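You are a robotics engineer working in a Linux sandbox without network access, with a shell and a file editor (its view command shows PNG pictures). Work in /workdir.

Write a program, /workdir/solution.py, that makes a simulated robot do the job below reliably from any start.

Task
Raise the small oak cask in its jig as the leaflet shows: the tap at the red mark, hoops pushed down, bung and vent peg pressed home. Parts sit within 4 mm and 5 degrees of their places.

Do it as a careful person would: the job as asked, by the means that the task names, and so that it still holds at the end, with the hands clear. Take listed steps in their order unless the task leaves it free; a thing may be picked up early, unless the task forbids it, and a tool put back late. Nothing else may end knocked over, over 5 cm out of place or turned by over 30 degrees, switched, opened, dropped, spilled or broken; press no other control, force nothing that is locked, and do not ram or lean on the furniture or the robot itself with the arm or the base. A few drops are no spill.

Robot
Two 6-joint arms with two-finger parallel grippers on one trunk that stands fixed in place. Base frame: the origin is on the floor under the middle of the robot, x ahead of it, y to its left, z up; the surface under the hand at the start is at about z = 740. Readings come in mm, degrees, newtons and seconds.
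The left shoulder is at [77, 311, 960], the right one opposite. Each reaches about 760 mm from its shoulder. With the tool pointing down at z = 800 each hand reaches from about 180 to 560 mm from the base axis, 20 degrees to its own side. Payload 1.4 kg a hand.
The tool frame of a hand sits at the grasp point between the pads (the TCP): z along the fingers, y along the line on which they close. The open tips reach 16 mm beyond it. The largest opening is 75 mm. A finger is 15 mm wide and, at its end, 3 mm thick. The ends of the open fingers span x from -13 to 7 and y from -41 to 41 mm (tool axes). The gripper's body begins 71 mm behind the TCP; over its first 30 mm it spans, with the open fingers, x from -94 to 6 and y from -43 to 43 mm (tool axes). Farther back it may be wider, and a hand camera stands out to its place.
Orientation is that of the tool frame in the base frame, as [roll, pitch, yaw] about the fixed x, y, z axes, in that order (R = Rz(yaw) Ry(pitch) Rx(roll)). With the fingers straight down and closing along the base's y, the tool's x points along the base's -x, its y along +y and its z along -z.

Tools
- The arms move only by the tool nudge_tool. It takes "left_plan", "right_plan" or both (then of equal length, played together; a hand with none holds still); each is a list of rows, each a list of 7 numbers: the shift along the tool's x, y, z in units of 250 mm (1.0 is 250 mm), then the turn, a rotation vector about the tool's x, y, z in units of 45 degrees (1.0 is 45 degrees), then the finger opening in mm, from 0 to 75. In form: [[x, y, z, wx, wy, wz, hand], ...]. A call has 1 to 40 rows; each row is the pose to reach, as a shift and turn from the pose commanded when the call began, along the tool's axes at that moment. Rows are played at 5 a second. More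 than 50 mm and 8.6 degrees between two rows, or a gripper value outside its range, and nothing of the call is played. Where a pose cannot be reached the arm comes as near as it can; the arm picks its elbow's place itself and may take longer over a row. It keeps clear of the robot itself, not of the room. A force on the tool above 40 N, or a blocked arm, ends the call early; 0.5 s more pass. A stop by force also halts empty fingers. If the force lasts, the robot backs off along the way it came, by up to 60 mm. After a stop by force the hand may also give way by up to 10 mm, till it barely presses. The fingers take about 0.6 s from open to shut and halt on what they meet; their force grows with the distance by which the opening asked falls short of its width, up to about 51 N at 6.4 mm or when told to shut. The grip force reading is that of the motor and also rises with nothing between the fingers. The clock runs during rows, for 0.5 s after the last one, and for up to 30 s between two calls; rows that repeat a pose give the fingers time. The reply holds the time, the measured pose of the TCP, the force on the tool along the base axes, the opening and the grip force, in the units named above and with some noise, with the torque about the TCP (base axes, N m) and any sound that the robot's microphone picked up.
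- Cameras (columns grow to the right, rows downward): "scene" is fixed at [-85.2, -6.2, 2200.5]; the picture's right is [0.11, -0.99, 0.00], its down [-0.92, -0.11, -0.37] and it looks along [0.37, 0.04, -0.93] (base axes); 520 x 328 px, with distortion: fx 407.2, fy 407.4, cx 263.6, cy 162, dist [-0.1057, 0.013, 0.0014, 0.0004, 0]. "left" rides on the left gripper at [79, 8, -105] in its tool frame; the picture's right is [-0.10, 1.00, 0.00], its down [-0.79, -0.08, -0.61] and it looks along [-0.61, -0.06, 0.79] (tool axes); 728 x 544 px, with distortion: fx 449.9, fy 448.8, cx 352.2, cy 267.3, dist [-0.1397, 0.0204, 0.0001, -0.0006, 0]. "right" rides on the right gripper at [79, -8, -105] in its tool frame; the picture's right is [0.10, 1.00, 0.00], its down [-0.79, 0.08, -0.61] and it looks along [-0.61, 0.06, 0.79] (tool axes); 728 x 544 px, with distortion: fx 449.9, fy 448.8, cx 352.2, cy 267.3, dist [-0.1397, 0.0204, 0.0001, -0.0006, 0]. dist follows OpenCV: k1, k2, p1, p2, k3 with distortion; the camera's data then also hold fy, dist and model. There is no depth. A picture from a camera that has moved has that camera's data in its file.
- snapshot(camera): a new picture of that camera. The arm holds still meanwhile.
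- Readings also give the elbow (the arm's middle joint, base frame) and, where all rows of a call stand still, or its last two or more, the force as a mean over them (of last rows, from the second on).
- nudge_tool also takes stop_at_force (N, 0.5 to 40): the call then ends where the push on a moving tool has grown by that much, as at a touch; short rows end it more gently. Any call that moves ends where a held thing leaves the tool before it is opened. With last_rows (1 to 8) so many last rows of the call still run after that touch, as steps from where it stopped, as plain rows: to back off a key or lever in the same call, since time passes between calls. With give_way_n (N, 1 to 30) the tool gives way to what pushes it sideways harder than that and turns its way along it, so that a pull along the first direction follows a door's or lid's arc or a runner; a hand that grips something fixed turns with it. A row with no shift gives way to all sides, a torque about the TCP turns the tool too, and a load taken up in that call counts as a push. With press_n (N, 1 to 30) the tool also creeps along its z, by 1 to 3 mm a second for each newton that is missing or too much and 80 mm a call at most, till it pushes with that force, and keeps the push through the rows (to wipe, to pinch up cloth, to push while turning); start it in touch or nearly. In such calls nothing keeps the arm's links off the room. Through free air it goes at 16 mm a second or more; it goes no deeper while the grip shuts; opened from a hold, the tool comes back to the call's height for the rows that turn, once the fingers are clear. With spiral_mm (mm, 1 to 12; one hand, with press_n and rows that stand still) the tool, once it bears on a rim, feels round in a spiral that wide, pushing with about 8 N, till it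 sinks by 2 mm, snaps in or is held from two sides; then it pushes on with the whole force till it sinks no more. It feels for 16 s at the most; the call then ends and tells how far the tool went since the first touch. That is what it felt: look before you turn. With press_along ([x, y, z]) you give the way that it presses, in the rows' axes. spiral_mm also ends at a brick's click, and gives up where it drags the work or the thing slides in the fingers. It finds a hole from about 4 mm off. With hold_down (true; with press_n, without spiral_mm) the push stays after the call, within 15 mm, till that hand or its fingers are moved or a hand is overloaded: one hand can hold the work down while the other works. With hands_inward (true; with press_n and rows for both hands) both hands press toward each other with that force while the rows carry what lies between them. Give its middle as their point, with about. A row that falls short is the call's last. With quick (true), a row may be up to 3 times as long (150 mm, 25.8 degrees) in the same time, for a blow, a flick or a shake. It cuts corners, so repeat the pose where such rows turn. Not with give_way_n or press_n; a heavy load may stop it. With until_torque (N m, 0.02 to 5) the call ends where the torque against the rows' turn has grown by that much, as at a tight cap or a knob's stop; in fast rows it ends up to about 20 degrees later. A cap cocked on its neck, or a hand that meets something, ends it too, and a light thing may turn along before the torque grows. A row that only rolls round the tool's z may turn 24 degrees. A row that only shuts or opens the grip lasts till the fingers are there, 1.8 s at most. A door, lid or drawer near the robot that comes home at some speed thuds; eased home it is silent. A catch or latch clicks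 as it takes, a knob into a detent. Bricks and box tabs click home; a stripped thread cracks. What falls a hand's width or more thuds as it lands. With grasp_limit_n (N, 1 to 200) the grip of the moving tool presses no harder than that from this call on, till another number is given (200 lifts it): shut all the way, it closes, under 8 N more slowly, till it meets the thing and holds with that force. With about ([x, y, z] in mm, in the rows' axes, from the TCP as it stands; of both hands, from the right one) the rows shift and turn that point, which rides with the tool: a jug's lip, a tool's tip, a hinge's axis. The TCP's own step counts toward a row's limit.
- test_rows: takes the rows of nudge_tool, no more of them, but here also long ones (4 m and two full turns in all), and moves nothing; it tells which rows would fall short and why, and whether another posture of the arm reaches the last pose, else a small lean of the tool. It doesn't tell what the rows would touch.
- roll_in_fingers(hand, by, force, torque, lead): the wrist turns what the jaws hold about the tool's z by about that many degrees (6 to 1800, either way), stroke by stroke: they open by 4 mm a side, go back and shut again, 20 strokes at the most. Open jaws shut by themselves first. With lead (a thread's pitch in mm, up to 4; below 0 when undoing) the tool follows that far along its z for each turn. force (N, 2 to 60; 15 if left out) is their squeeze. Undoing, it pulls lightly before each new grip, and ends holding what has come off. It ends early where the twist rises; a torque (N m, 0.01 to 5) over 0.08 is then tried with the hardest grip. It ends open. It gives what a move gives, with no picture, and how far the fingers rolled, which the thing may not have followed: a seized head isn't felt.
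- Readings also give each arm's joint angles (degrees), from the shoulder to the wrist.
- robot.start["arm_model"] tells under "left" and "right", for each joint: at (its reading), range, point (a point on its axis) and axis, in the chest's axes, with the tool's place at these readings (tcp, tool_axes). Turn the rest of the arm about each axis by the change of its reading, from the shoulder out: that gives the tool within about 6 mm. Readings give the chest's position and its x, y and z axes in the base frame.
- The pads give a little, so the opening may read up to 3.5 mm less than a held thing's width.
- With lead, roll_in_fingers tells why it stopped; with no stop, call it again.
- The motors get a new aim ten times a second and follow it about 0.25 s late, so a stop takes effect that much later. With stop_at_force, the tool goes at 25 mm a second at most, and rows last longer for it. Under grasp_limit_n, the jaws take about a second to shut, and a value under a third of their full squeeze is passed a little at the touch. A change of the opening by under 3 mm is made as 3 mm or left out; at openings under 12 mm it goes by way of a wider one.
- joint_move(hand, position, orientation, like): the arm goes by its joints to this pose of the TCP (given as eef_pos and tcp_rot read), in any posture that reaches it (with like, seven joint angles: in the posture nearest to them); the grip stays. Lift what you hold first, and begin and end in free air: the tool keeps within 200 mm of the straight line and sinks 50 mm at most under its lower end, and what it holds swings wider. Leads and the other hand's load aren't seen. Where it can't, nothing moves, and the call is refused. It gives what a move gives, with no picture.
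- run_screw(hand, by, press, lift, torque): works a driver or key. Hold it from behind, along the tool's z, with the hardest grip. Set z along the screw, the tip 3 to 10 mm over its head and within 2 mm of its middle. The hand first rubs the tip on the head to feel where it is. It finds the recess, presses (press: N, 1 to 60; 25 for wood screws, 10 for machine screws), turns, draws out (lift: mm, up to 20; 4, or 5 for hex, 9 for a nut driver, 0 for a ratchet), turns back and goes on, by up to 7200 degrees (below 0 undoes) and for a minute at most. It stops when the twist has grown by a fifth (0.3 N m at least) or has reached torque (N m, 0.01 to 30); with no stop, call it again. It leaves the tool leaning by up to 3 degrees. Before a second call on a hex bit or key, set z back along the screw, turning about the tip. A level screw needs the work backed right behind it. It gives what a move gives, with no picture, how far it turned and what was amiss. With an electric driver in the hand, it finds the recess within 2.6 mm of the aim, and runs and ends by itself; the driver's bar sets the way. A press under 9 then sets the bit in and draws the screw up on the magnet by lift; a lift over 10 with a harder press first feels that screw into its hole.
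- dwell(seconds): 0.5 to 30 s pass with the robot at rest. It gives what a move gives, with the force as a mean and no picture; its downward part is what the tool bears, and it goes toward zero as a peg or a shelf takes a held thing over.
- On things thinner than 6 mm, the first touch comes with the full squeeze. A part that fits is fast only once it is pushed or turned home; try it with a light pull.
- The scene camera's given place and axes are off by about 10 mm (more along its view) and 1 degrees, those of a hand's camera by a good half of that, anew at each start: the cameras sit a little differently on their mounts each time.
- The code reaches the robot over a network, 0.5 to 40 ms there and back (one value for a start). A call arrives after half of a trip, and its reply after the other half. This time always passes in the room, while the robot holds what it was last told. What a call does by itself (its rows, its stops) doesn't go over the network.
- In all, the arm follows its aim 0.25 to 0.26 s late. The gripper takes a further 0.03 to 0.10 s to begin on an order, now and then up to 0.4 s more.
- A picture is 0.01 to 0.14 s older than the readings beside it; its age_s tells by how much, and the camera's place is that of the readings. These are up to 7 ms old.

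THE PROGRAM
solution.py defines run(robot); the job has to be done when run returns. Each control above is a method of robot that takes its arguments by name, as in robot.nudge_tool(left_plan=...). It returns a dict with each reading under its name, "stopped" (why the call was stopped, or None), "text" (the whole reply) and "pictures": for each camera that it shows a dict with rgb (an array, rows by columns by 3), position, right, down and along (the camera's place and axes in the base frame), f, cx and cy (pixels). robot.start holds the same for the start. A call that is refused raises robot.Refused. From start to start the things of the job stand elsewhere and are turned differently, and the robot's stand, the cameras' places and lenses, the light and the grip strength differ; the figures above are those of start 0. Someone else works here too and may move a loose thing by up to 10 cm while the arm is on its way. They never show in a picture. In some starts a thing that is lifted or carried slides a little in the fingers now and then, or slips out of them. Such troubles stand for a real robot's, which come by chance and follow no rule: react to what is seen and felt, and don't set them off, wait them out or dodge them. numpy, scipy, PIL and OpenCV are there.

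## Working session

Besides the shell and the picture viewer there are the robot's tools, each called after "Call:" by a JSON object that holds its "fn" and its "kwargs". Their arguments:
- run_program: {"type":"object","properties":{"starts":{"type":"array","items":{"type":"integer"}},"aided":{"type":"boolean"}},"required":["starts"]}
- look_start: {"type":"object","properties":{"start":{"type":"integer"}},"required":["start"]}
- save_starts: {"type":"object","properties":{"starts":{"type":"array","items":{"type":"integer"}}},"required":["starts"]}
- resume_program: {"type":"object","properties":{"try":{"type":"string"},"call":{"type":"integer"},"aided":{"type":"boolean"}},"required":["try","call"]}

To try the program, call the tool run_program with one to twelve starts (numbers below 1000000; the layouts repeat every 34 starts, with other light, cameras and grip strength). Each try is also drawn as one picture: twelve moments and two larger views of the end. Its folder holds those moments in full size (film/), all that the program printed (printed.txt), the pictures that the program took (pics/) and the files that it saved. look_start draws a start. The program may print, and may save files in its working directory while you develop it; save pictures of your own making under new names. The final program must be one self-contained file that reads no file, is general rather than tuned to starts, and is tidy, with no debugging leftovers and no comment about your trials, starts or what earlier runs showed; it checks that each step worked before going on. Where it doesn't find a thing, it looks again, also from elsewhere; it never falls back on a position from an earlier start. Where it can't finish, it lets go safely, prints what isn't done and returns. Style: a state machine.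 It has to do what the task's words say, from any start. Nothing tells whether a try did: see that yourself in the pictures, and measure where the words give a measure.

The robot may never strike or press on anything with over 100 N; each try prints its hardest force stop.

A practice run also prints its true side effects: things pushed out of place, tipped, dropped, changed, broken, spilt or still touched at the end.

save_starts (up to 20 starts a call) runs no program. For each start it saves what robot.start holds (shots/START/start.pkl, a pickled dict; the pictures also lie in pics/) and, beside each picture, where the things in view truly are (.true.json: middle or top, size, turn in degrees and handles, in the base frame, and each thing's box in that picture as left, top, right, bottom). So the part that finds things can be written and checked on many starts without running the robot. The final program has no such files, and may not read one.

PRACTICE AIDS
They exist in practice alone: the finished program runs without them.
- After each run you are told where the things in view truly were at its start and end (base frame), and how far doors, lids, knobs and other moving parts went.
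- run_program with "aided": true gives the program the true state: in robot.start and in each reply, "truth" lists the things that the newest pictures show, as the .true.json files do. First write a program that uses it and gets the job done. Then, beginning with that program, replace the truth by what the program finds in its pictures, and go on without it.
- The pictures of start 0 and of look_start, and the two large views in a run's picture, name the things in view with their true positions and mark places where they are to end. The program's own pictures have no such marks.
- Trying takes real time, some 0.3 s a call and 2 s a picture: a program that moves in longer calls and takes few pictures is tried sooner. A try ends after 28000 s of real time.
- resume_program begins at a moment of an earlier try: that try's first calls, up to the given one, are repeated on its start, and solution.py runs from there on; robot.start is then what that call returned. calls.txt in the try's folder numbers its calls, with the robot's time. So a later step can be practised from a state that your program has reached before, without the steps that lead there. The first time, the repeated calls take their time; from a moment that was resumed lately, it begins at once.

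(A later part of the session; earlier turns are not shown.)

```bash
cd /workdir/dev; cat src/10_geom.py src/20_kin.py src/30_shape.py
```

```text
"""Raises the oak cask in its jig.

Lengths are mm and angles degrees unless a name says otherwise; poses are 4x4 matrices.
The file has five layers: geometry, arm models, shapes and vision, motion, and the job's state machine.
"""
import itertools
from contextlib import contextmanager
from functools import lru_cache
from types import SimpleNamespace

import cv2
import numpy as np
from scipy import ndimage
from scipy.sparse.csgraph import dijkstra
from scipy.spatial import ConvexHull
from scipy.spatial.distance import cdist
from scipy.spatial.transform import Rotation

HANDS = ("left", "right")
TABLE = 740.0
UP = np.array([0.0, 0.0, 1.0])


class Trouble(Exception):
    """A step did not go as intended; the state machine decides what to do about it."""


# ---------------------------------------------------------------- geometry

def norm(v):
    return np.linalg.norm(v, axis=-1)


def unit(v):
    v = np.asarray(v, float)
    return v / np.maximum(norm(v), 1e-12)[..., None]


def wrap(angle, period=360.0):
    return (angle + period / 2) % period - period / 2


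def shift(x, y, z):
    x, y, z = np.broadcast_arrays(x, y, z)
    T = np.zeros(x.shape + (4, 4)) + np.eye(4)
    T[..., 0, 3], T[..., 1, 3], T[..., 2, 3] = x, y, z
    return T


def turn(axis, angle):
    """Rotation about the x, y or z axis (0, 1, 2); the angle may be an array."""
    angle = np.radians(angle)
    i, j = (axis + 1) % 3, (axis + 2) % 3
    T = np.zeros(np.shape(angle) + (4, 4)) + np.eye(4)
    T[..., i, i] = T[..., j, j] = np.cos(angle)
    T[..., j, i] = np.sin(angle)
    T[..., i, j] = -np.sin(angle)
    return T


def pose(R, p):
    T = np.eye(4)
    T[:3, :3], T[:3, 3] = R, p
    return T


def inv(T):
    out = np.zeros_like(T)
    out[..., :3, :3] = np.swapaxes(T[..., :3, :3], -1, -2)
    out[..., :3, 3:] = -out[..., :3, :3] @ T[..., :3, 3:]
    out[..., 3, 3] = 1
    return out


def apply(T, points):
    """Points moved by one pose or by a stack of poses."""
    moved = np.asarray(points, float) @ np.swapaxes(T[..., :3, :3], -1, -2)
    return moved + (T[:3, 3] if T.ndim == 2 else T[..., None, :3, 3])


def twist(x):
    """Pose from a shift and a rotation vector (six numbers, or rows of six)."""
    x = np.asarray(x, float)
    T = shift(x[..., 0], x[..., 1], x[..., 2])
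    T[..., :3, :3] = Rotation.from_rotvec(np.radians(x[..., 3:])).as_matrix()
    return T


def untwist(T):
    return np.concatenate([T[..., :3, 3], np.degrees(Rotation.from_matrix(T[..., :3, :3]).as_rotvec())], -1)


def between(A, B, steps):
    """Poses on the straight way from A (left out) to B."""
    return A @ twist(np.arange(1, steps + 1)[:, None] / steps * untwist(inv(A) @ B))


def heading(v):
    return np.degrees(np.arctan2(v[..., 1], v[..., 0]))


def tilt(T):
    return np.degrees(np.arccos(np.clip(T[..., 2, 2], -1, 1)))


def on_table(x, y, yaw=0.0, z=0.0):
    return shift(x, y, TABLE + z) @ turn(2, yaw)


def ring(radius, z, count, phase=0.0):
    a = np.radians(phase) + np.arange(count) * 2 * np.pi / count
    return np.c_[radius * np.cos(a), radius * np.sin(a), np.full(count, float(z))]


def grid(*axes):
    return [g.ravel() for g in np.meshgrid(*[np.asarray(a, float) for a in axes], indexing="ij")]


DOWN = turn(1, 180.0)


# ---------------------------------------------------------------- arm models

class Kinematics:
    """One arm as its readings see it. Joints: base, shoulder, elbow, wrist pitch, wrist yaw, roll."""

    def __init__(self, start, hand):
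        model = start["arm_model"][hand]
        real = [0, 1, 3, 4, 5, 6]
        point = np.array(model["point"])[real] + start["chest position"]
        axis = unit(np.array(model["axis"])[real])
        tool = pose(np.array(model["tool_axes"]).T, np.add(model["tcp"], start["chest position"]))
        wrist = point[5] + axis[5] * ((point[4] - point[5]) @ axis[5])
        self.base = np.r_[point[0, :2], point[1, 2]]
        self.offset = norm(point[1] - self.base)
        self.links = norm(np.diff([point[1], point[2], point[3], wrist], axis=0))
        self.wrist = apply(inv(tool), wrist)
        self.limits = np.array([[-170.0, 170.0]] * 6)
        q = self.solve(tool)[0]
        sense = np.sign((self.forward(q)[2] * axis).sum(1))[:, None]
        travel = np.array(model["range"])[real] - np.array(model["at"])[real, None]
        self.limits = np.sort(q[:, None] + sense * travel, axis=1)

    def forward(self, q):
        """Tool pose, and a point and an axis for each joint; q may hold many postures."""
        q = np.asarray(q, float)
        T = shift(*self.base) @ turn(2, q[..., 0])
        frames = [T]
        for k, step in enumerate([(self.offset, 0, 0), (0, 0, self.links[0]), (0, 0, self.links[1])]):
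            T = T @ shift(*step) @ turn(1, q[..., k + 1])
            frames.append(T)
        T = T @ shift(0, 0, self.links[2]) @ turn(0, q[..., 4])
        frames += [T, T]
        points = np.stack([F[..., :3, 3] for F in frames], -2)
        axes = np.stack([F[..., :3, k] for F, k in zip(frames, (2, 1, 1, 1, 0, 2))], -2)
        return T @ turn(2, q[..., 5]) @ shift(*-self.wrist), points, axes

    def tool(self, q):
        return self.forward(q)[0]

    def jacobian(self, q):
        """Tool velocity (mm) and turn (rad) for one radian of each joint."""
        T, points, axes = self.forward(q)
        return np.r_[np.cross(axes, T[:3, 3] - points).T, axes.T]

    def solve(self, T):
        """Joint angles for tool poses, and how many degrees they keep from the nearest limit."""
        d = T[..., :3, :3] @ self.wrist + T[..., :3, 3] - self.base
        base = heading(d)
        R = turn(2, -base) @ T
        pitch = np.degrees(np.arctan2(R[..., 0, 2], R[..., 2, 2])) % 360
        yaw = -np.degrees(np.arcsin(np.clip(R[..., 1, 2], -1, 1)))
        roll = np.degrees(np.arctan2(R[..., 1, 0], R[..., 1, 1]))
        upper, fore, hand = self.links
        out = norm(d[..., :2]) - self.offset - hand * np.sin(np.radians(pitch))
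        up = d[..., 2] - hand * np.cos(np.radians(pitch))
        cosine = (out ** 2 + up ** 2 - upper ** 2 - fore ** 2) / (2 * upper * fore)
        elbow = np.arccos(np.clip(cosine, -1, 1))
        shoulder = np.arctan2(out, up) - np.arctan2(fore * np.sin(elbow), upper + fore * np.cos(elbow))
        shoulder, elbow = np.degrees(shoulder), np.degrees(elbow)
        q = np.stack([base, shoulder, elbow, pitch - shoulder - elbow, yaw, roll], -1)
        room = np.minimum(self.room(q), np.where(cosine < 1, elbow - 12, -12 - 100 * (cosine - 1)))
        return q, room

    def room(self, q):
        return np.minimum(q - self.limits[:, 0], self.limits[:, 1] - q).min(-1)


def nominal_mount(hand):
    """The hand camera's place in the tool frame as it is meant to be."""
    side = 1 if hand == "left" else -1
    axes = np.c_[[-0.0975 * side, 0.9952, 0], [-0.7873, -0.0771 * side, -0.6122], [-0.6093, -0.0597 * side, 0.7907]]
    return pose(Rotation.from_matrix(axes).as_matrix(), [79.2, 7.8 * side, -105.0])


class Calibration:
    """Where the tool and its camera truly are for given readings.

    The unknowns are joint offsets, the camera's mount, the arm's base and the sag of four joints
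    under the weight of the hand. They are found from sightings of the fingers and of the jig.
    """

    MEAN = np.r_[np.zeros(18), 0.0, 0.0, 0.45, 0.3]
    SIGMA = np.r_[1, 1.5, 1.5, 1.5, 1.5, 2, 3.3, 3.3, 6.5, 0.33, 0.33, 0.33, 6, 6, 6, 1.2, 1.2, 1.2, 0.25, 0.25, 0.4, 0.4]

    def __init__(self, kinematics, hand):
        self.kinematics, self.nominal = kinematics, nominal_mount(hand)
        self.values, self.sightings, self.mounts = self.MEAN.copy(), [], []
        self.covariance = np.diag(self.SIGMA ** 2)

    def mount(self, values=None):
        return self.nominal @ twist((self.values if values is None else values)[..., 6:12])

    def _base(self, values):
        return shift(*self.kinematics.base) @ twist(values[..., 12:18]) @ shift(*-self.kinematics.base)

    def _bend(self, q, values):
        T, points, axes = self.kinematics.forward(q)
        mass = T[..., :3, :3] @ [-40.0, 0.0, -120.0] + T[..., :3, 3]
        torque = -0.011 * np.cross(axes, mass[..., None, :] - points)[..., 2]
        zero = 0 * values[..., :1]
        return values[..., :6] + torque * np.concatenate([zero, values[..., 18:], zero], -1)

    def tool(self, q, values=None):
        values = self.values if values is None else values
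        return self._base(values) @ self.kinematics.tool(q + self._bend(q, values))

    def solve(self, T):
        """Readings at which the tool is at T, and how many degrees they keep from the nearest limit."""
        true, room = self.kinematics.solve(inv(self._base(self.values)) @ T)
        q = true - self._bend(true - self._bend(true, self.values), self.values)
        return q, np.minimum(self.kinematics.room(q), np.minimum(room + 4, q[..., 2] - 12))

    def doubt(self, q):
        """One sigma of the camera's pose at q, in the camera's frame."""
        trials = self.values + np.linalg.cholesky(self.covariance).T
        return np.sqrt((untwist(inv(self.tool(q) @ self.mount()) @ self.tool(q, trials) @ self.mount(trials)) ** 2).sum(0))

    def update(self, jig, jig_sigma):
        """Refits the unknowns, with the jig free to move on the table by jig_sigma; returns the jig's pose."""
        sigma = np.r_[self.SIGMA, jig_sigma]
        state = np.r_[(self.values - self.MEAN) / self.SIGMA, 0, 0, 0]
        for _ in range(6):
            trials = (state + np.r_[np.zeros((1, 25)), 1e-4 * np.eye(25)]) * sigma
            values = trials[:, :22] + self.MEAN
            jigs = jig @ shift(trials[:, 22], trials[:, 23], 0) @ turn(2, trials[:, 24])
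            errors = [(untwist(inv(seen) @ self.mount(values)), weight) for seen, weight in self.mounts]
            errors += [(untwist(inv(jigs @ seen) @ self.tool(q, values) @ self.mount(values)), weight)
                       for q, seen, weight in self.sightings]
            errors = [error @ weight for error, weight in errors]
            errors = np.hstack([np.zeros((26, 0))] + [error / (1 + (error[0] ** 2).sum() / 20) ** 0.5 for error in errors])
            J = (errors[1:] - errors[0]).T * 1e4
            covariance = np.linalg.inv(J.T @ J + np.eye(25))
            state = state - covariance @ (J.T @ errors[0] + state)
        self.values = self.MEAN + state[:22] * self.SIGMA
        self.covariance = covariance[:22, :22] * np.outer(self.SIGMA, self.SIGMA)
        self.misfit = np.sqrt((errors[0].reshape(-1, 6) ** 2).mean(1))
        x, y, yaw = state[22:] * jig_sigma
        return jig @ shift(x, y, 0) @ turn(2, yaw)


def weight_of(covariance, floor):
    return np.linalg.cholesky(np.linalg.inv(covariance + np.diag(np.square(floor))))


# ---------------------------------------------------------------- shapes

# Log colour of an upright face against the table top: lightness, red over green, green over blue.
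MATERIALS = {
    "table": (-0.4, 0, 0), "jig": (-0.25, -0.53, -0.12), "mark": (-0.15, 0.96, -0.03), "lid": (0.18, 0.03, 0.22),
    "pine": (0.18, -0.03, 0.12), "oak": (0.08, 0.1, 0.32), "brass": (-0.35, 0.0, 0.62), "iron": (-0.15, -0.16, -0.17),
    "copper": (-0.5, 0.36, 0.42), "rubber": (-0.12, 0.68, 0.31), "hand": (-0.45, -0.19, -0.19), "unknown": (0.7, -0.25, -0.2),
}
KIND = {name: k for k, name in enumerate(MATERIALS)}
TO_TONES = np.array([[1 / 3, 1, 0], [1 / 3, -1, 1], [1 / 3, 0, -1]])
TONES = np.array(list(MATERIALS.values()))
COLOURS = TONES @ np.linalg.inv(TO_TONES)
TOP_LIGHT = 0.4
WOODS = [KIND["lid"], KIND["pine"]]


class Shape:
    """A rigid thing made of convex blocks and of tubes along z. It serves sight and collision alike."""

    def __init__(self, spacing=7.0):
        self.spacing = spacing
        self.planes, self.kinds, self.tubes = np.zeros((0, 16, 4)), [], []
        self.edges = np.zeros((0, 4, 3))
        self.corners = np.zeros((0, 3))

    def _cover(self, points):
        self.corners = np.r_[self.corners, points]
        low, high = self.corners.min(0), self.corners.max(0)
        self.middle, self.half = (low + high) / 2, (high - low) / 2

    def line(self, a, b, left=UP, right=-UP):
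        """An edge from a to b between faces with the given normals."""
        count = int(norm(b - a) / self.spacing + 0.7)
        points = a + (b - a) * (np.arange(count)[:, None] + 0.5) / max(count, 1)
        rows = np.stack(np.broadcast_arrays(points, unit(b - a), left, right), 1)
        self.edges = np.r_[self.edges, rows]

    def block(self, corners, material, edges=True):
        corners = np.asarray(corners, float)
        hull = ConvexHull(corners)
        faces = hull.equations
        same = np.abs(faces[:, None] - faces).max(-1) < 1e-4
        first = np.unique(same.argmax(1))
        self.planes = np.r_[self.planes, faces[np.resize(first, 16)][None]]
        self.kinds.append(KIND[material])
        self._cover(corners)
        for i, k in itertools.product(range(len(faces) if edges else 0), range(3)):
            j = hull.neighbors[i, k]
            if i < j and not same[i, j]:
                self.line(*corners[np.delete(hull.simplices[i], k)], faces[i, :3], faces[j, :3])
        return self

    def prism(self, outline, z0, z1, material, edges=True):
        return self.block([(p[0], p[1], z) for p in outline for z in (z0, z1)], material, edges)

    def box(self, x0, x1, y0, y1, z0, z1, material, edges=True):
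        return self.prism([(x0, y0), (x1, y0), (x1, y1), (x0, y1)], z0, z1, material, edges)

    def tube(self, inner, outer, z0, z1, material):
        self.tubes.append((inner, outer, z0, z1, KIND[material]))
        for (radius, side), (z, lid) in itertools.product(((outer, 1), (inner, -1)), ((z1, 1), (z0, -1))):
            if radius:
                out = ring(1, 0, max(12, int(2 * np.pi * radius / self.spacing)), 1.0)
                rows = np.broadcast_arrays(out * radius + UP * z, np.cross(UP, out), out * side, UP * lid)
                self.edges = np.r_[self.edges, np.stack(rows, 1)]
        self._cover(np.r_[ring(outer, z0, 24), ring(outer, z1, 24)])
        return self

    @lru_cache(None)
    def skin(self):
        """Some seventy points spread over the edges."""
        points = self.edges[:, 0]
        chosen, far = [0], np.full(len(points), np.inf)
        while len(chosen) < min(70, len(points)):
            far = np.minimum(far, norm(points - points[chosen[-1]]))
            chosen.append(far.argmax())
        return points[chosen]

    def outline(self, eye):
        """Points and directions of the edges that can show from the eye."""
        point, along, left, right = self.edges.transpose(1, 0, 2)
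        a, b = [((eye - point) * face).sum(1) > 0 for face in (left, right)]
        keep = (a != b) | (a & ((left * right).sum(1) < 0.8))
        points, directions = [point[keep]], [along[keep]]
        for _, outer, z0, z1, _ in self.tubes:
            if norm(eye[:2]) > 1.5 * outer:
                half = np.arccos(outer / norm(eye[:2]))
                count = int((z1 - z0) / self.spacing + 0.7)
                a, z = grid(np.radians(heading(eye)) + [-half, half], z0 + (z1 - z0) * (np.arange(count) + 0.5) / max(count, 1))
                points.append(np.c_[outer * np.cos(a), outer * np.sin(a), z])
                directions.append(np.tile(UP, (len(z), 1)))
        return np.concatenate(points), np.concatenate(directions)

    def cast(self, eye, rays):
        """Depth, material and surface normal where rays from the eye first meet the shape."""
        depth, kind, normal = np.full(len(rays), np.inf), np.zeros(len(rays), int), np.zeros((len(rays), 3))
        rays = np.where(np.abs(rays) < 1e-9, 1e-9, rays)
        ends = (self.middle - eye + np.multiply.outer([-1, 1], self.half)[:, None]) / rays
        near = np.flatnonzero(np.maximum(ends.min(0).max(1), 0) < ends.max(0).min(1))
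        rays = rays[near]

        def note(t, material, facing):
            closer = (t > 0) & (t < depth[near])
            at = near[closer]
            depth[at], kind[at], normal[at] = t[closer], material, facing[closer]

        for planes, material in zip(self.planes, self.kinds) if len(near) else ():
            rate = rays @ planes[:, :3].T
            t = -(planes[:, :3] @ eye + planes[:, 3]) / np.where(np.abs(rate) < 1e-12, 1e-12, rate)
            entry = np.where(rate < 0, t, -np.inf)
            first = entry.max(1)
            note(np.where(first < np.where(rate < 0, np.inf, t).min(1), first, -1), material, planes[entry.argmax(1), :3])
        for inner, outer, z0, z1, material in self.tubes if len(near) else ():
            flat = (rays[:, :2] ** 2).sum(1)
            mid = -(rays[:, :2] @ eye[:2]) / flat
            miss = ((eye[:2] + rays[:, :2] * mid[:, None]) ** 2).sum(1)
            wide, narrow = [np.sqrt(np.maximum(r * r - miss, 0) / flat) for r in (outer, inner)]
            lids = np.sort((np.array([z0, z1]) - eye[2]) / rays[:, 2:], axis=1)
            for a, b, side in ((mid - wide, mid - narrow, 1), (mid + narrow, mid + wide, -1)):
                t = np.maximum(a, lids[:, 0])
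                wall = side * unit((eye + rays * t[:, None]) * [1, 1, 0])
                facing = np.where((t > a)[:, None], -np.sign(rays[:, 2:]) * UP, wall)
                note(np.where(t < np.minimum(b, lids[:, 1]), t, -1), material, facing)
        return depth, kind, normal

    def distance(self, points, radii):
        """Gap between spheres and the shape; never overestimated."""
        beyond = np.abs(points - self.middle) - self.half
        gap = norm(np.maximum(beyond, 0)) - radii
        near = np.flatnonzero(gap < 25)
        if len(near):
            p = points[near]
            parts = [np.full(len(p), np.inf)]
            if len(self.planes):
                parts.append((np.tensordot(p, self.planes[..., :3], (1, 2)) + self.planes[..., 3]).max(2).min(1))
            for inner, outer, z0, z1, _ in self.tubes:
                r = norm(p[:, :2])
                side = np.maximum(r - outer, inner - r if inner else -outer)
                height = np.maximum(p[:, 2] - z1, z0 - p[:, 2])
                parts.append(np.hypot(np.maximum(side, 0), np.maximum(height, 0)) + np.minimum(np.maximum(side, height), 0))
            exact = np.min(parts, 0) - radii[near]
            gap[near] = np.where(beyond[near].max(1) > 0, np.maximum(exact, gap[near]), exact)
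        return gap


class Body:
    """A shape at a pose in the room. Its stand is the rack, tray or jig that it sits in, if any."""

    stand = None

    def __init__(self, name, shape, at, stand=None):
        self.name, self.shape, self.pose, self.stand = name, shape, at, stand
```

```bash
cd /workdir/dev; cat src/35*.py src/36*.py src/40_sight.py
```

```text
FINGER_FRONT = np.array([[6.3, 1.6, 15.8], [6.4, 4.06, 5.0], [6.7, 7.0, -12.9], [6.0, 18.3, -37.5], [8.0, 23.7, -57.0]])
FINGER_BACK = np.array([[-3.9, -0.3, 15.8], [-14.15, -0.3, 5.0], [-30.0, 0.6, -12.9], [-46.5, 0.8, -37.5], [-80.0, 0.6, -57.0]])


@lru_cache(60)
def hand_shape(width):
    """The gripper in its tool frame at an opening; only the finger edges that are known well are marked."""
    shape = Shape(3.0)
    for side in (1, -1):
        front, back = [(line + [0, width / 2, 0]) * [1, side, 1] for line in (FINGER_FRONT, FINGER_BACK)]
        inner, outer = front.copy(), back.copy()
        inner[:, 1] = side * width / 2
        outer[:, 1] += side * np.array([1.9, 3.5, 4.5, 8.0, 20.0])
        for k in range(4):
            shape.block(np.concatenate([line[k:k + 2] for line in (front, back, inner, outer)]), "hand", False)
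            shape.line(front[k], front[k + 1])
            if k < 3 and width > 45:
                shape.line(back[k], back[k + 1])
        shape.line(front[0], inner[0] - [0, side * 0.2, 0])
    shape.box(-96, 8, -45, 45, -86, -57, "unknown", False)
    return shape.box(-80, -10, -35, 35, -240, -86, "unknown", False)


def stave_shape(tap):
    """A stave in the cask's frame: it stands on z = 0 with its round face toward +x."""
    shape, half = Shape(4.5), np.radians(17.85)

    def section(z, outer):
        a = np.linspace(-half, half, 7)
        return np.r_[np.c_[outer * np.cos(a), outer * np.sin(a), np.full(7, z)],
                     [(52.8, side * 52.8 * np.tan(half), z) for side in (1, -1)]]

    for run in STAVE_RUNS:
        for lower, upper in zip(run, run[1:]):
            shape.block(np.r_[section(*lower), section(*upper)], "oak")
    angles = np.linspace(-half, half, 5)
    for pair in zip(angles, angles[1:]):
        shape.block([(r * np.cos(a), r * np.sin(a), z) for a in pair for r, z in STAVE_RIM], "oak")
    for box in TAP if tap else ():
        shape.box(*box, "brass", False)
    return shape


STAVE_RUNS = [[(0, 62.4), (20.5, 62.4)], [(20.5, 64), (42, 68.1), (62, 70.1), (91.8, 70.1)],
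              [(91.8, 67.6), (107, 67.2), (130, 65)], [(130, 62.5), (142, 62.3)]]
STAVE_RIM = [(62.3, 142), (62, 146), (60.6, 150), (57, 150), (56.5, 142)]
TAP = [(66, 97, -7.5, 7.5, 34, 50), (83, 93, -4.5, 4.5, 27, 36), (84, 92, -15, 15, 50, 59)]
STAVE, TAP_STAVE = stave_shape(False), stave_shape(True)
JIG = (Shape().box(-95, 90, -90, 90, 0, 14, "jig").tube(68.3, 75.3, 13, 22, "jig")
       .prism(ring(55.4, 0, 10, 18), 13, 28, "jig").prism([(-93.7, -12.3), (-93.7, 12.3), (-76.5, 0)], 14.7, 15, "mark"))
IRON = Shape().tube(62.7, 64.85, 0, 20, "iron")
COPPER = Shape().tube(67.8, 69.3, 0, 16, "copper")
BOTTOM = Shape().prism(ring(55.3, 0, 10), 0, 8.3, "lid").box(-40, 40, -8, 8, 1, 22, "lid")
HEAD = Shape(6.0).tube(10.3, 55.7, 0, 8, "lid").tube(10.3, 18.8, 1, 21, "lid")
BUNG = Shape(3.0).tube(4.1, 14.6, 13, 28, "rubber").tube(4.1, 10, 0, 13.5, "rubber")
PEG = Shape(2.5).tube(0, 6, 13, 36.5, "pine").tube(0, 4, 0, 13.5, "pine")
RACK = Shape().box(-135.5, 135.5, -27, 37.1, 0, 26.2, "pine")
TRAY = Shape(5.0).box(-50, 50, -22, 22, 0, 19.4, "pine")
SOCKETS = [shift(52 * k, 1, 6) @ turn(2, -90) @ turn(1, 1.0) @ shift(-61, 0, 0) for k in range(-2, 3)]
TRAY_SEATS = {"bung": shift(-25.5, 0, 7), "peg": shift(24, 0, 7)}
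WEIGHTS = {STAVE: 0.45, TAP_STAVE: 0.6, IRON: 1.2, COPPER: 0.85, BOTTOM: 0.55, HEAD: 0.55, BUNG: 0.1, PEG: 0.0}


# ---------------------------------------------------------------- sight

class View:
    """One picture, and the pose of the camera that took it."""

    def __init__(self, picture, at, hand=None):
        self.rgb = picture["rgb"]
        self.pose, self.hand = at, hand
        self.focal = np.array([picture["f"], picture.get("fy", picture["f"])], np.float32)
        self.centre = np.array([picture["cx"], picture["cy"]], np.float32)
        self.lens = [float(k) for k in picture.get("dist", [0] * 5)]
        self.size = np.array([self.rgb.shape[1], self.rgb.shape[0] * (0.79 if hand else 1)])
        self.covered = np.zeros(self.rgb.shape[:2], np.uint8)

    @lru_cache(4)
    def light(self):
        """The picture in linear light, and its logarithm."""
        linear = cv2.GaussianBlur(cv2.LUT(self.rgb, np.float32(np.linspace(0, 1, 256) ** 2.2)), (0, 0), 0.7)
        return linear, cv2.log(255 * cv2.pow(linear, 1 / 2.2) + 8)

    def cover(self, hand):
        """Marks the pixels that the fingers hide."""
        for corners in hand.shape.corners[:64].reshape(8, 8, 3):
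            cv2.fillConvexPoly(self.covered, cv2.convexHull(self.project(apply(hand.pose, corners)).astype(np.int32)), 1)
        self.covered = cv2.dilate(self.covered, np.ones((9, 9), np.uint8))

    def pixels(self, points):
        """Where points given in the camera's frame appear."""
        depth = np.maximum(points[..., 2], 1.0)
        x, y = points[..., 0] / depth, points[..., 1] / depth
        r = np.minimum(x * x + y * y, 2.0)
        k1, k2, p1, p2, k3 = self.lens
        gain = 1 + r * (k1 + r * (k2 + r * k3))
        bent = [x * gain + 2 * p1 * x * y + p2 * (r + 2 * x * x), y * gain + p1 * (r + 2 * y * y) + 2 * p2 * x * y]
        return np.stack(bent, -1) * self.focal + self.centre

    def project(self, points):
        return self.pixels(apply(inv(self.pose), points))

    def inside(self, pixels, border=5):
        return ((pixels > border) & (pixels < self.size - border)).all(-1)

    @lru_cache(32)
    def materials(self):
        """How likely each material is at each pixel (0 to 255); a hand camera's picture is halved for this."""
        tones = self.light()[1] @ TO_TONES.astype(np.float32)
        pixels, shown = self.shows(np.stack(grid(np.arange(230, 740, 9), np.arange(-480, 560, 9), [TABLE]), -1))
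        bare = sample(tones, pixels[None, shown if shown.sum() > 50 else slice(None)])[0]
        common = np.median(bare, 0)
        for _ in range(3):
            common = np.median(bare[np.argsort(norm((bare - common) * [0.2, 1, 1]))[:len(bare) // 2]], 0)
        tones = (cv2.pyrDown(tones) if self.hand else tones) - common
        odds = []
        for kind, tone in enumerate(np.float32(TONES)):
            away = tones - tone
            away[..., 0] -= np.clip(away[..., 0], 0.2 * (kind == KIND["table"]), TOP_LIGHT)
            odds.append(cv2.pow(1 + (away * away) @ np.float32([0.2, 0.055, 0.07]) ** -2 / 6, -5))
        return np.uint8(255 * np.array(odds) / (sum(odds) + 0.003))

    def chance(self, kinds, pixels):
        """How likely it is that the pixels show one of some materials."""
        return sample(self.materials()[kinds].sum(0, np.float32), pixels / (2 if self.hand else 1)) / 255

    def shows(self, points):
        """Pixels of points, and which of them lie in the picture and clear of the fingers."""
        seen = apply(inv(self.pose), points)
        pixels = self.pixels(seen)
        shown = self.inside(pixels) & (norm(seen[..., :2]) < 1.3 * seen[..., 2])
        return pixels, shown & (sample(self.covered, pixels.reshape(-1, pixels.shape[-2], 2)).reshape(shown.shape) == 0)

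    @lru_cache(3)
    def slopes(self, blur):
        """Steps of log colour to the right and downward, at a scale of so many pixels."""
        soft = cv2.GaussianBlur(self.light()[1], (0, 0), blur)
        return [cv2.Sobel(soft, -1, dx, 1 - dx, ksize=1, scale=1.25 * np.hypot(blur, 1.5)) for dx in (1, 0)]


def sample(image, pixels):
    pixels = np.ascontiguousarray(pixels, np.float32)
    return cv2.remap(image, pixels, None, cv2.INTER_LINEAR, borderMode=cv2.BORDER_REPLICATE)


def cast(scene, eye, rays):
    """Depth, material and normal of what each ray meets first, the table included."""
    depth = np.where(rays[:, 2] < -1e-3, (TABLE - eye[2]) / np.minimum(rays[:, 2], -1e-3), 1e4)
    beyond = (np.abs(eye[:2] + rays[:, :2] * depth[:, None] - [510, 80]) > [370, 580]).any(1)
    kind, normal = np.where(beyond, KIND["unknown"], KIND["table"]), np.tile(UP, (len(rays), 1))
    for body in scene:
        R = body.pose[:3, :3]
        t, material, facing = body.shape.cast(apply(inv(body.pose), eye), rays @ R)
        closer = t < depth
        depth[closer], kind[closer], normal[closer] = t[closer], material[closer], facing[closer] @ R.T
    return depth, kind, normal


def expect(view, body, scene, most=420):
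    """The edges of a body that should show in a view, each with the colour step to look for."""
    to_camera = inv(view.pose) @ body.pose
    points, along = body.shape.outline(inv(to_camera)[:3, 3])
    seen, along = apply(to_camera, points), along @ to_camera[:3, :3].T
    across = np.cross(unit(seen), along)
    keep = np.flatnonzero((seen[:, 2] > 40) & view.inside(view.pixels(seen)) & (norm(across) > 0.25))
    keep = keep[np.linspace(0, len(keep) - 1, min(len(keep), 2 * most)).astype(int)]
    points, seen, along, across = points[keep], seen[keep], along[keep], unit(across[keep])
    reach = norm(seen)
    probes = unit(seen) + np.multiply.outer(np.array([0.4, -0.4, 2.2, -2.2]) / view.focal[0], across)
    depth, kind, normal = cast(scene, view.pose[:3, 3], unit(probes).reshape(-1, 3) @ view.pose[:3, :3].T)
    depth, kind, normal = depth.reshape(4, -1), kind.reshape(4, -1), normal.reshape(4, -1, 3)
    shown = np.abs(np.minimum(depth[0], depth[1]) - reach) < 2.5
    differs = (kind[0] != kind[1]) | (np.abs(depth[0] - depth[1]) > 4) | ((normal[0] * normal[1]).sum(1) < 0.8)
    vague = kind == KIND["unknown"]
    clean = (kind[:2] == kind[2:]).all(0) & (depth > reach + np.where(vague, 25, -12)).all(0)
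    colour = COLOURS[kind] + TOP_LIGHT * normal[..., 2:]
    step = (colour[0] + colour[2] - colour[1] - colour[3]) / 2
    light = step.mean(1, keepdims=True)
    probe = unit((step - light) / 0.08 ** 2 + light / 0.33 ** 2)
    signed = ((kind[0] != kind[1]) | (np.abs(light[:, 0]) > 0.17)) & ~vague.any(0)
    probe[~signed] = unit([1, 1, 1])
    pixels = view.pixels(seen)
    tangent = unit(view.pixels(seen + along) - pixels)
    normal = np.c_[-tangent[:, 1], tangent[:, 0]]
    normal *= np.sign(((view.pixels(seen + across) - pixels) * normal).sum(1))[:, None]
    keep = np.flatnonzero(shown & differs & clean)
    keep = keep[np.linspace(0, len(keep) - 1, min(len(keep), most)).astype(int)]
    return SimpleNamespace(
        view=view, body=body, points=points[keep], pixels=pixels[keep], normal=normal[keep], probe=probe[keep],
        size=np.clip((step * probe).sum(1) * signed, 0.25, 0.6)[keep], signed=signed[keep], firm=(kind[0] != kind[1])[keep])


def measure(edges, reach):
    """Adds to expected edges the four likeliest offsets (pixels along their normals) and their strengths."""
    count = len(edges.points)
    steps = np.arange(-reach - 1, reach + 2)
    tangent = edges.normal[:, ::-1] * [-1, 1]
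    at = (edges.pixels[:, None, None] + edges.normal[:, None, None] * steps[:, None, None]
          + tangent[:, None, None] * np.linspace(-2.4, 2.4, 5)[:, None]).reshape(count, -1, 2)
    linear, log = [sample(image, at).reshape(count, -1, 5, 3).mean(2) for image in edges.view.light()]
    response = ((log[:, 2:] - log[:, :-2]) * edges.probe[:, None]).sum(2) / (0.3 * edges.size[:, None])
    response = np.where(edges.signed[:, None], response, np.abs(response))
    peak = np.where((response == ndimage.maximum_filter1d(response, 3, axis=1)) & (response > 0.3), response, 0)
    peak[:, [0, -1]] = 0
    rows, best = np.arange(count)[:, None], np.argsort(-peak, axis=1)[:, :4]
    edges.strength = np.minimum(peak[rows, best], 1) ** 1.5 * np.where(edges.firm, 1, 0.6)[:, None]
    best = np.clip(best, 2, 2 * reach - 2)
    change = (linear[:, 2:] - linear[:, :-2]) / (linear.mean(1, keepdims=True) + 1e-3)
    curve = np.stack([(change[rows, best + k] * change[rows, best]).sum(2) for k in range(-2, 3)], -1)
    top = curve[..., 1:4].argmax(-1) + 1
    a, b, c = [np.take_along_axis(curve, (top + k)[..., None], -1)[..., 0] for k in (-1, 0, 1)]
    edges.offset = best + top - 2 - reach + np.clip(0.5 * (c - a) / np.maximum(2 * b - a - c, 1e-9), -0.7, 0.7)
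    return edges


class Loose:
    """Lets the pose of a body or a view vary: by so many mm and degrees (one sigma) in a pivot frame."""

    def __init__(self, thing, sigma, pivot=np.eye(4), riders=()):
        self.thing, self.sigma = thing, np.asarray(sigma, float)
        self.frame = thing.pose @ pivot
        self.seats = {item: inv(self.frame) @ item.pose for item in (thing, *riders)}
        self.state, self.covariance = np.zeros(6), np.eye(6)

    def poses(self, item, states):
        return self.frame @ twist(states * self.sigma) @ self.seats[item]

    def set(self, state):
        self.state = state
        for item in self.seats:
            item.pose = self.poses(item, state)

    def moves(self, edges):
        return edges.view in self.seats or edges.body in self.seats

    def pixels(self, edges, states):
        camera, body = [self.poses(item, states) if item in self.seats else item.pose for item in (edges.view, edges.body)]
        return edges.view.pixels(apply(inv(camera) @ body, edges.points))


def thin(edges, count):
    """The firmest edges, at most so many."""
    order = np.flatnonzero(edges.firm if edges.firm.sum() > 25 else np.ones_like(edges.firm))
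    order = order[np.linspace(0, len(order) - 1, min(len(order), count)).astype(int)]
    return SimpleNamespace(**{k: v[order] if isinstance(v, np.ndarray) else v for k, v in vars(edges).items()})


def agreement(edges, pixels, blur):
    """How well the picture shows the expected steps at each set of pixels, summed over the edges."""
    right, down = [sample(slope, pixels) for slope in edges.view.slopes(blur)]
    response = ((right * edges.normal[:, :1] + down * edges.normal[:, 1:]) * edges.probe).sum(-1) / edges.size
    response = np.where(edges.signed, response, 0.5 * np.abs(response))
    return (np.clip(response, -0.2, 0.8) * edges.view.inside(pixels, 2)).sum(-1)


def search(loose, expected):
    """Coarse step: draws poses from the prior and closes in on those that suit the pictures best."""
    expected = [thin(e, max(30, 130 // len(expected))) for e in expected]
    rng = np.random.default_rng(0)
    states = np.r_[[loose.state], rng.normal(size=(2500, 6)) * 1.2]
    for blur, spread in ((5.0, 0.3), (3.0, 0.15), (2.0, 0.07), (1.5, 0.0)):
        score = sum(agreement(e, loose.pixels(e, states), blur) for e in expected) - 0.25 * (states ** 2).sum(1)
        best = states[np.argsort(-score)[:30]]
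        states = np.r_[best, best[(rng.random(1200) ** 2 * 30).astype(int)] + spread * rng.normal(size=(1200, 6))]
    loose.set(best[0])


def shares(residual, strength, scale):
    weight = strength * np.exp(-0.5 * (residual / scale) ** 2)
    return weight / (weight.sum(1, keepdims=True) + 0.12)


def fit(views, bodies, scene, loose, coarse=()):
    """Moves the loose things until the edges of the bodies lie on the edges in the pictures.

    scene(view) lists all that the view may show. Returns for each body the share of its edges against other
    materials that were found, their number, and the share found of the fainter edges within it.
    """
    def expected(wanted=lambda view, body: True):
        pairs = [(view, body) for view in views for body in bodies if wanted(view, body)]
        return [e for e in (expect(view, body, scene(view)) for view, body in pairs) if len(e.points) > 3]

    for k, item in enumerate(coarse):
        unsure = [thing for later in coarse[k + 1:] for thing in later.seats]
        edges = expected(lambda view, body: (body in item.seats) != (view in item.seats) and body not in unsure)
        if edges:
            search(item, edges)
    nudges = np.r_[np.zeros((1, 6)), 1e-3 * np.eye(6)]
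    size = 6 * len(loose)
    for reach, scales in ((11, (5, 4, 3, 2.5)), (6, (2, 1.5, 1.2, 1.2, 1.2))):
        marks = [measure(e, reach) for e in expected()]
        for scale in scales:
            A, b = np.eye(size), -np.concatenate([np.zeros(0)] + [item.state for item in loose])
            for e in marks:
                J = np.zeros((len(e.points), size))
                for k, item in enumerate(loose):
                    if item.moves(e):
                        moved = item.pixels(e, item.state + nudges)
                        J[:, 6 * k:6 * k + 6] = 1e3 * ((moved[1:] - moved[0]) * e.normal).sum(-1).T
                now = ((e.view.project(apply(e.body.pose, e.points)) - e.pixels) * e.normal).sum(1)
                residual = e.offset - now[:, None]
                e.found = shares(residual, e.strength, scale)
                weight = e.found / (0.8 * scale ** 2)
                A += (J.T * weight.sum(1)) @ J
                b += J.T @ (weight * residual).sum(1)
            covariance = np.linalg.inv(A)
            for k, item in enumerate(loose):
                part = slice(6 * k, 6 * k + 6)
                item.set(item.state + (1.3 if scale > 1.2 else 1) * covariance[part] @ b)
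                item.covariance = covariance[part, part] * np.outer(item.sigma, item.sigma)
    result = {}
    for body in bodies:
        found, firm = np.hstack([np.zeros((2, 0))] + [[e.found.sum(1), e.firm] for e in marks if e.body is body])
        share, faint, overall = [(found * part).sum() / (0.88 * part.sum() + 2) for part in (firm, 1 - firm, 1 + 0 * firm)]
        result[body] = SimpleNamespace(share=share, faint=faint, overall=overall, count=int(firm.sum()))
    return result


def mosaic(views, x, y, z, kinds):
    """Maps at height z of how likely some materials are, and of how well each place was seen."""
    points = np.stack(grid(x, y, [TABLE + z]), -1).reshape(len(x), len(y), 3)
    likely, weight = np.zeros((len(kinds), len(x), len(y))), np.full((len(x), len(y)), 1e-3)
    for view in views:
        pixels, shown = view.shows(points)
        steep = shown * unit(view.pose[:3, 3] - points)[..., 2] ** 3
        likely += [steep * view.chance(WOODS if kind in WOODS else [kind], pixels) for kind in kinds]
        weight += steep
    return np.float32(likely / weight), weight


def candidates(views, shape, yaws, middle, reach, count, z=0.0, step=2.5):
    """The likeliest poses of a shape that stands upright at height z, from the colours in the views."""
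    x, y = [np.arange(c - r, c + r, step) for c, r in zip(middle, reach)]
    height = 2 * shape.half[2]
    kinds = sorted({*shape.kinds, *(tube[4] for tube in shape.tubes)} - {KIND["unknown"]})
    likely, weight = mosaic(views, x, y, z + shape.middle[2] + 0.1 * height, kinds + [KIND["oak"]])
    hidden = np.float32(np.where(weight < 0.01, 0.35, 0.5 * likely[-1]))
    size = int((norm(shape.half[:2]) + 0.5 * height + 14) / step)
    down = np.stack(grid(*[np.arange(-size, size + 1) * step] * 2, [-1e4]), -1)
    scores = []
    for yaw in yaws:
        depth, kind, _ = [a.reshape(2 * size + 1, -1) for a in shape.cast(UP * 1e4, unit(apply(turn(2, -yaw), down)))]
        solid = np.isfinite(depth)
        gap = ndimage.distance_transform_edt(~solid) * step
        around = np.minimum(gap / (0.5 * height), 1) * (gap < 0.5 * height + 12)
        score = 0
        for material, alike in zip(kinds, likely):
            on = solid & (kind == material)
            inside, outside = [cv2.filter2D(image, -1, np.float32(part / max(part.sum(), 1)), borderType=cv2.BORDER_CONSTANT)
                               for image, part in ((alike + hidden, on), (alike, around))]
            score = score + (inside - outside) * (1 if on.sum() > 0.1 * solid.sum() else 0.3)
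        scores.append(score)
    scores, found = np.array(scores), []
    while len(found) < count and scores.max() > 0.12:
        k, i, j = np.unravel_index(scores.argmax(), scores.shape)
        found.append((on_table(x[i], y[j], yaws[k], z), scores[k, i, j]))
        scores[:, np.hypot(x[:, None] - x[i], y - y[j]) < max(12, 0.6 * shape.half[:2].min())] = 0
    return found
```

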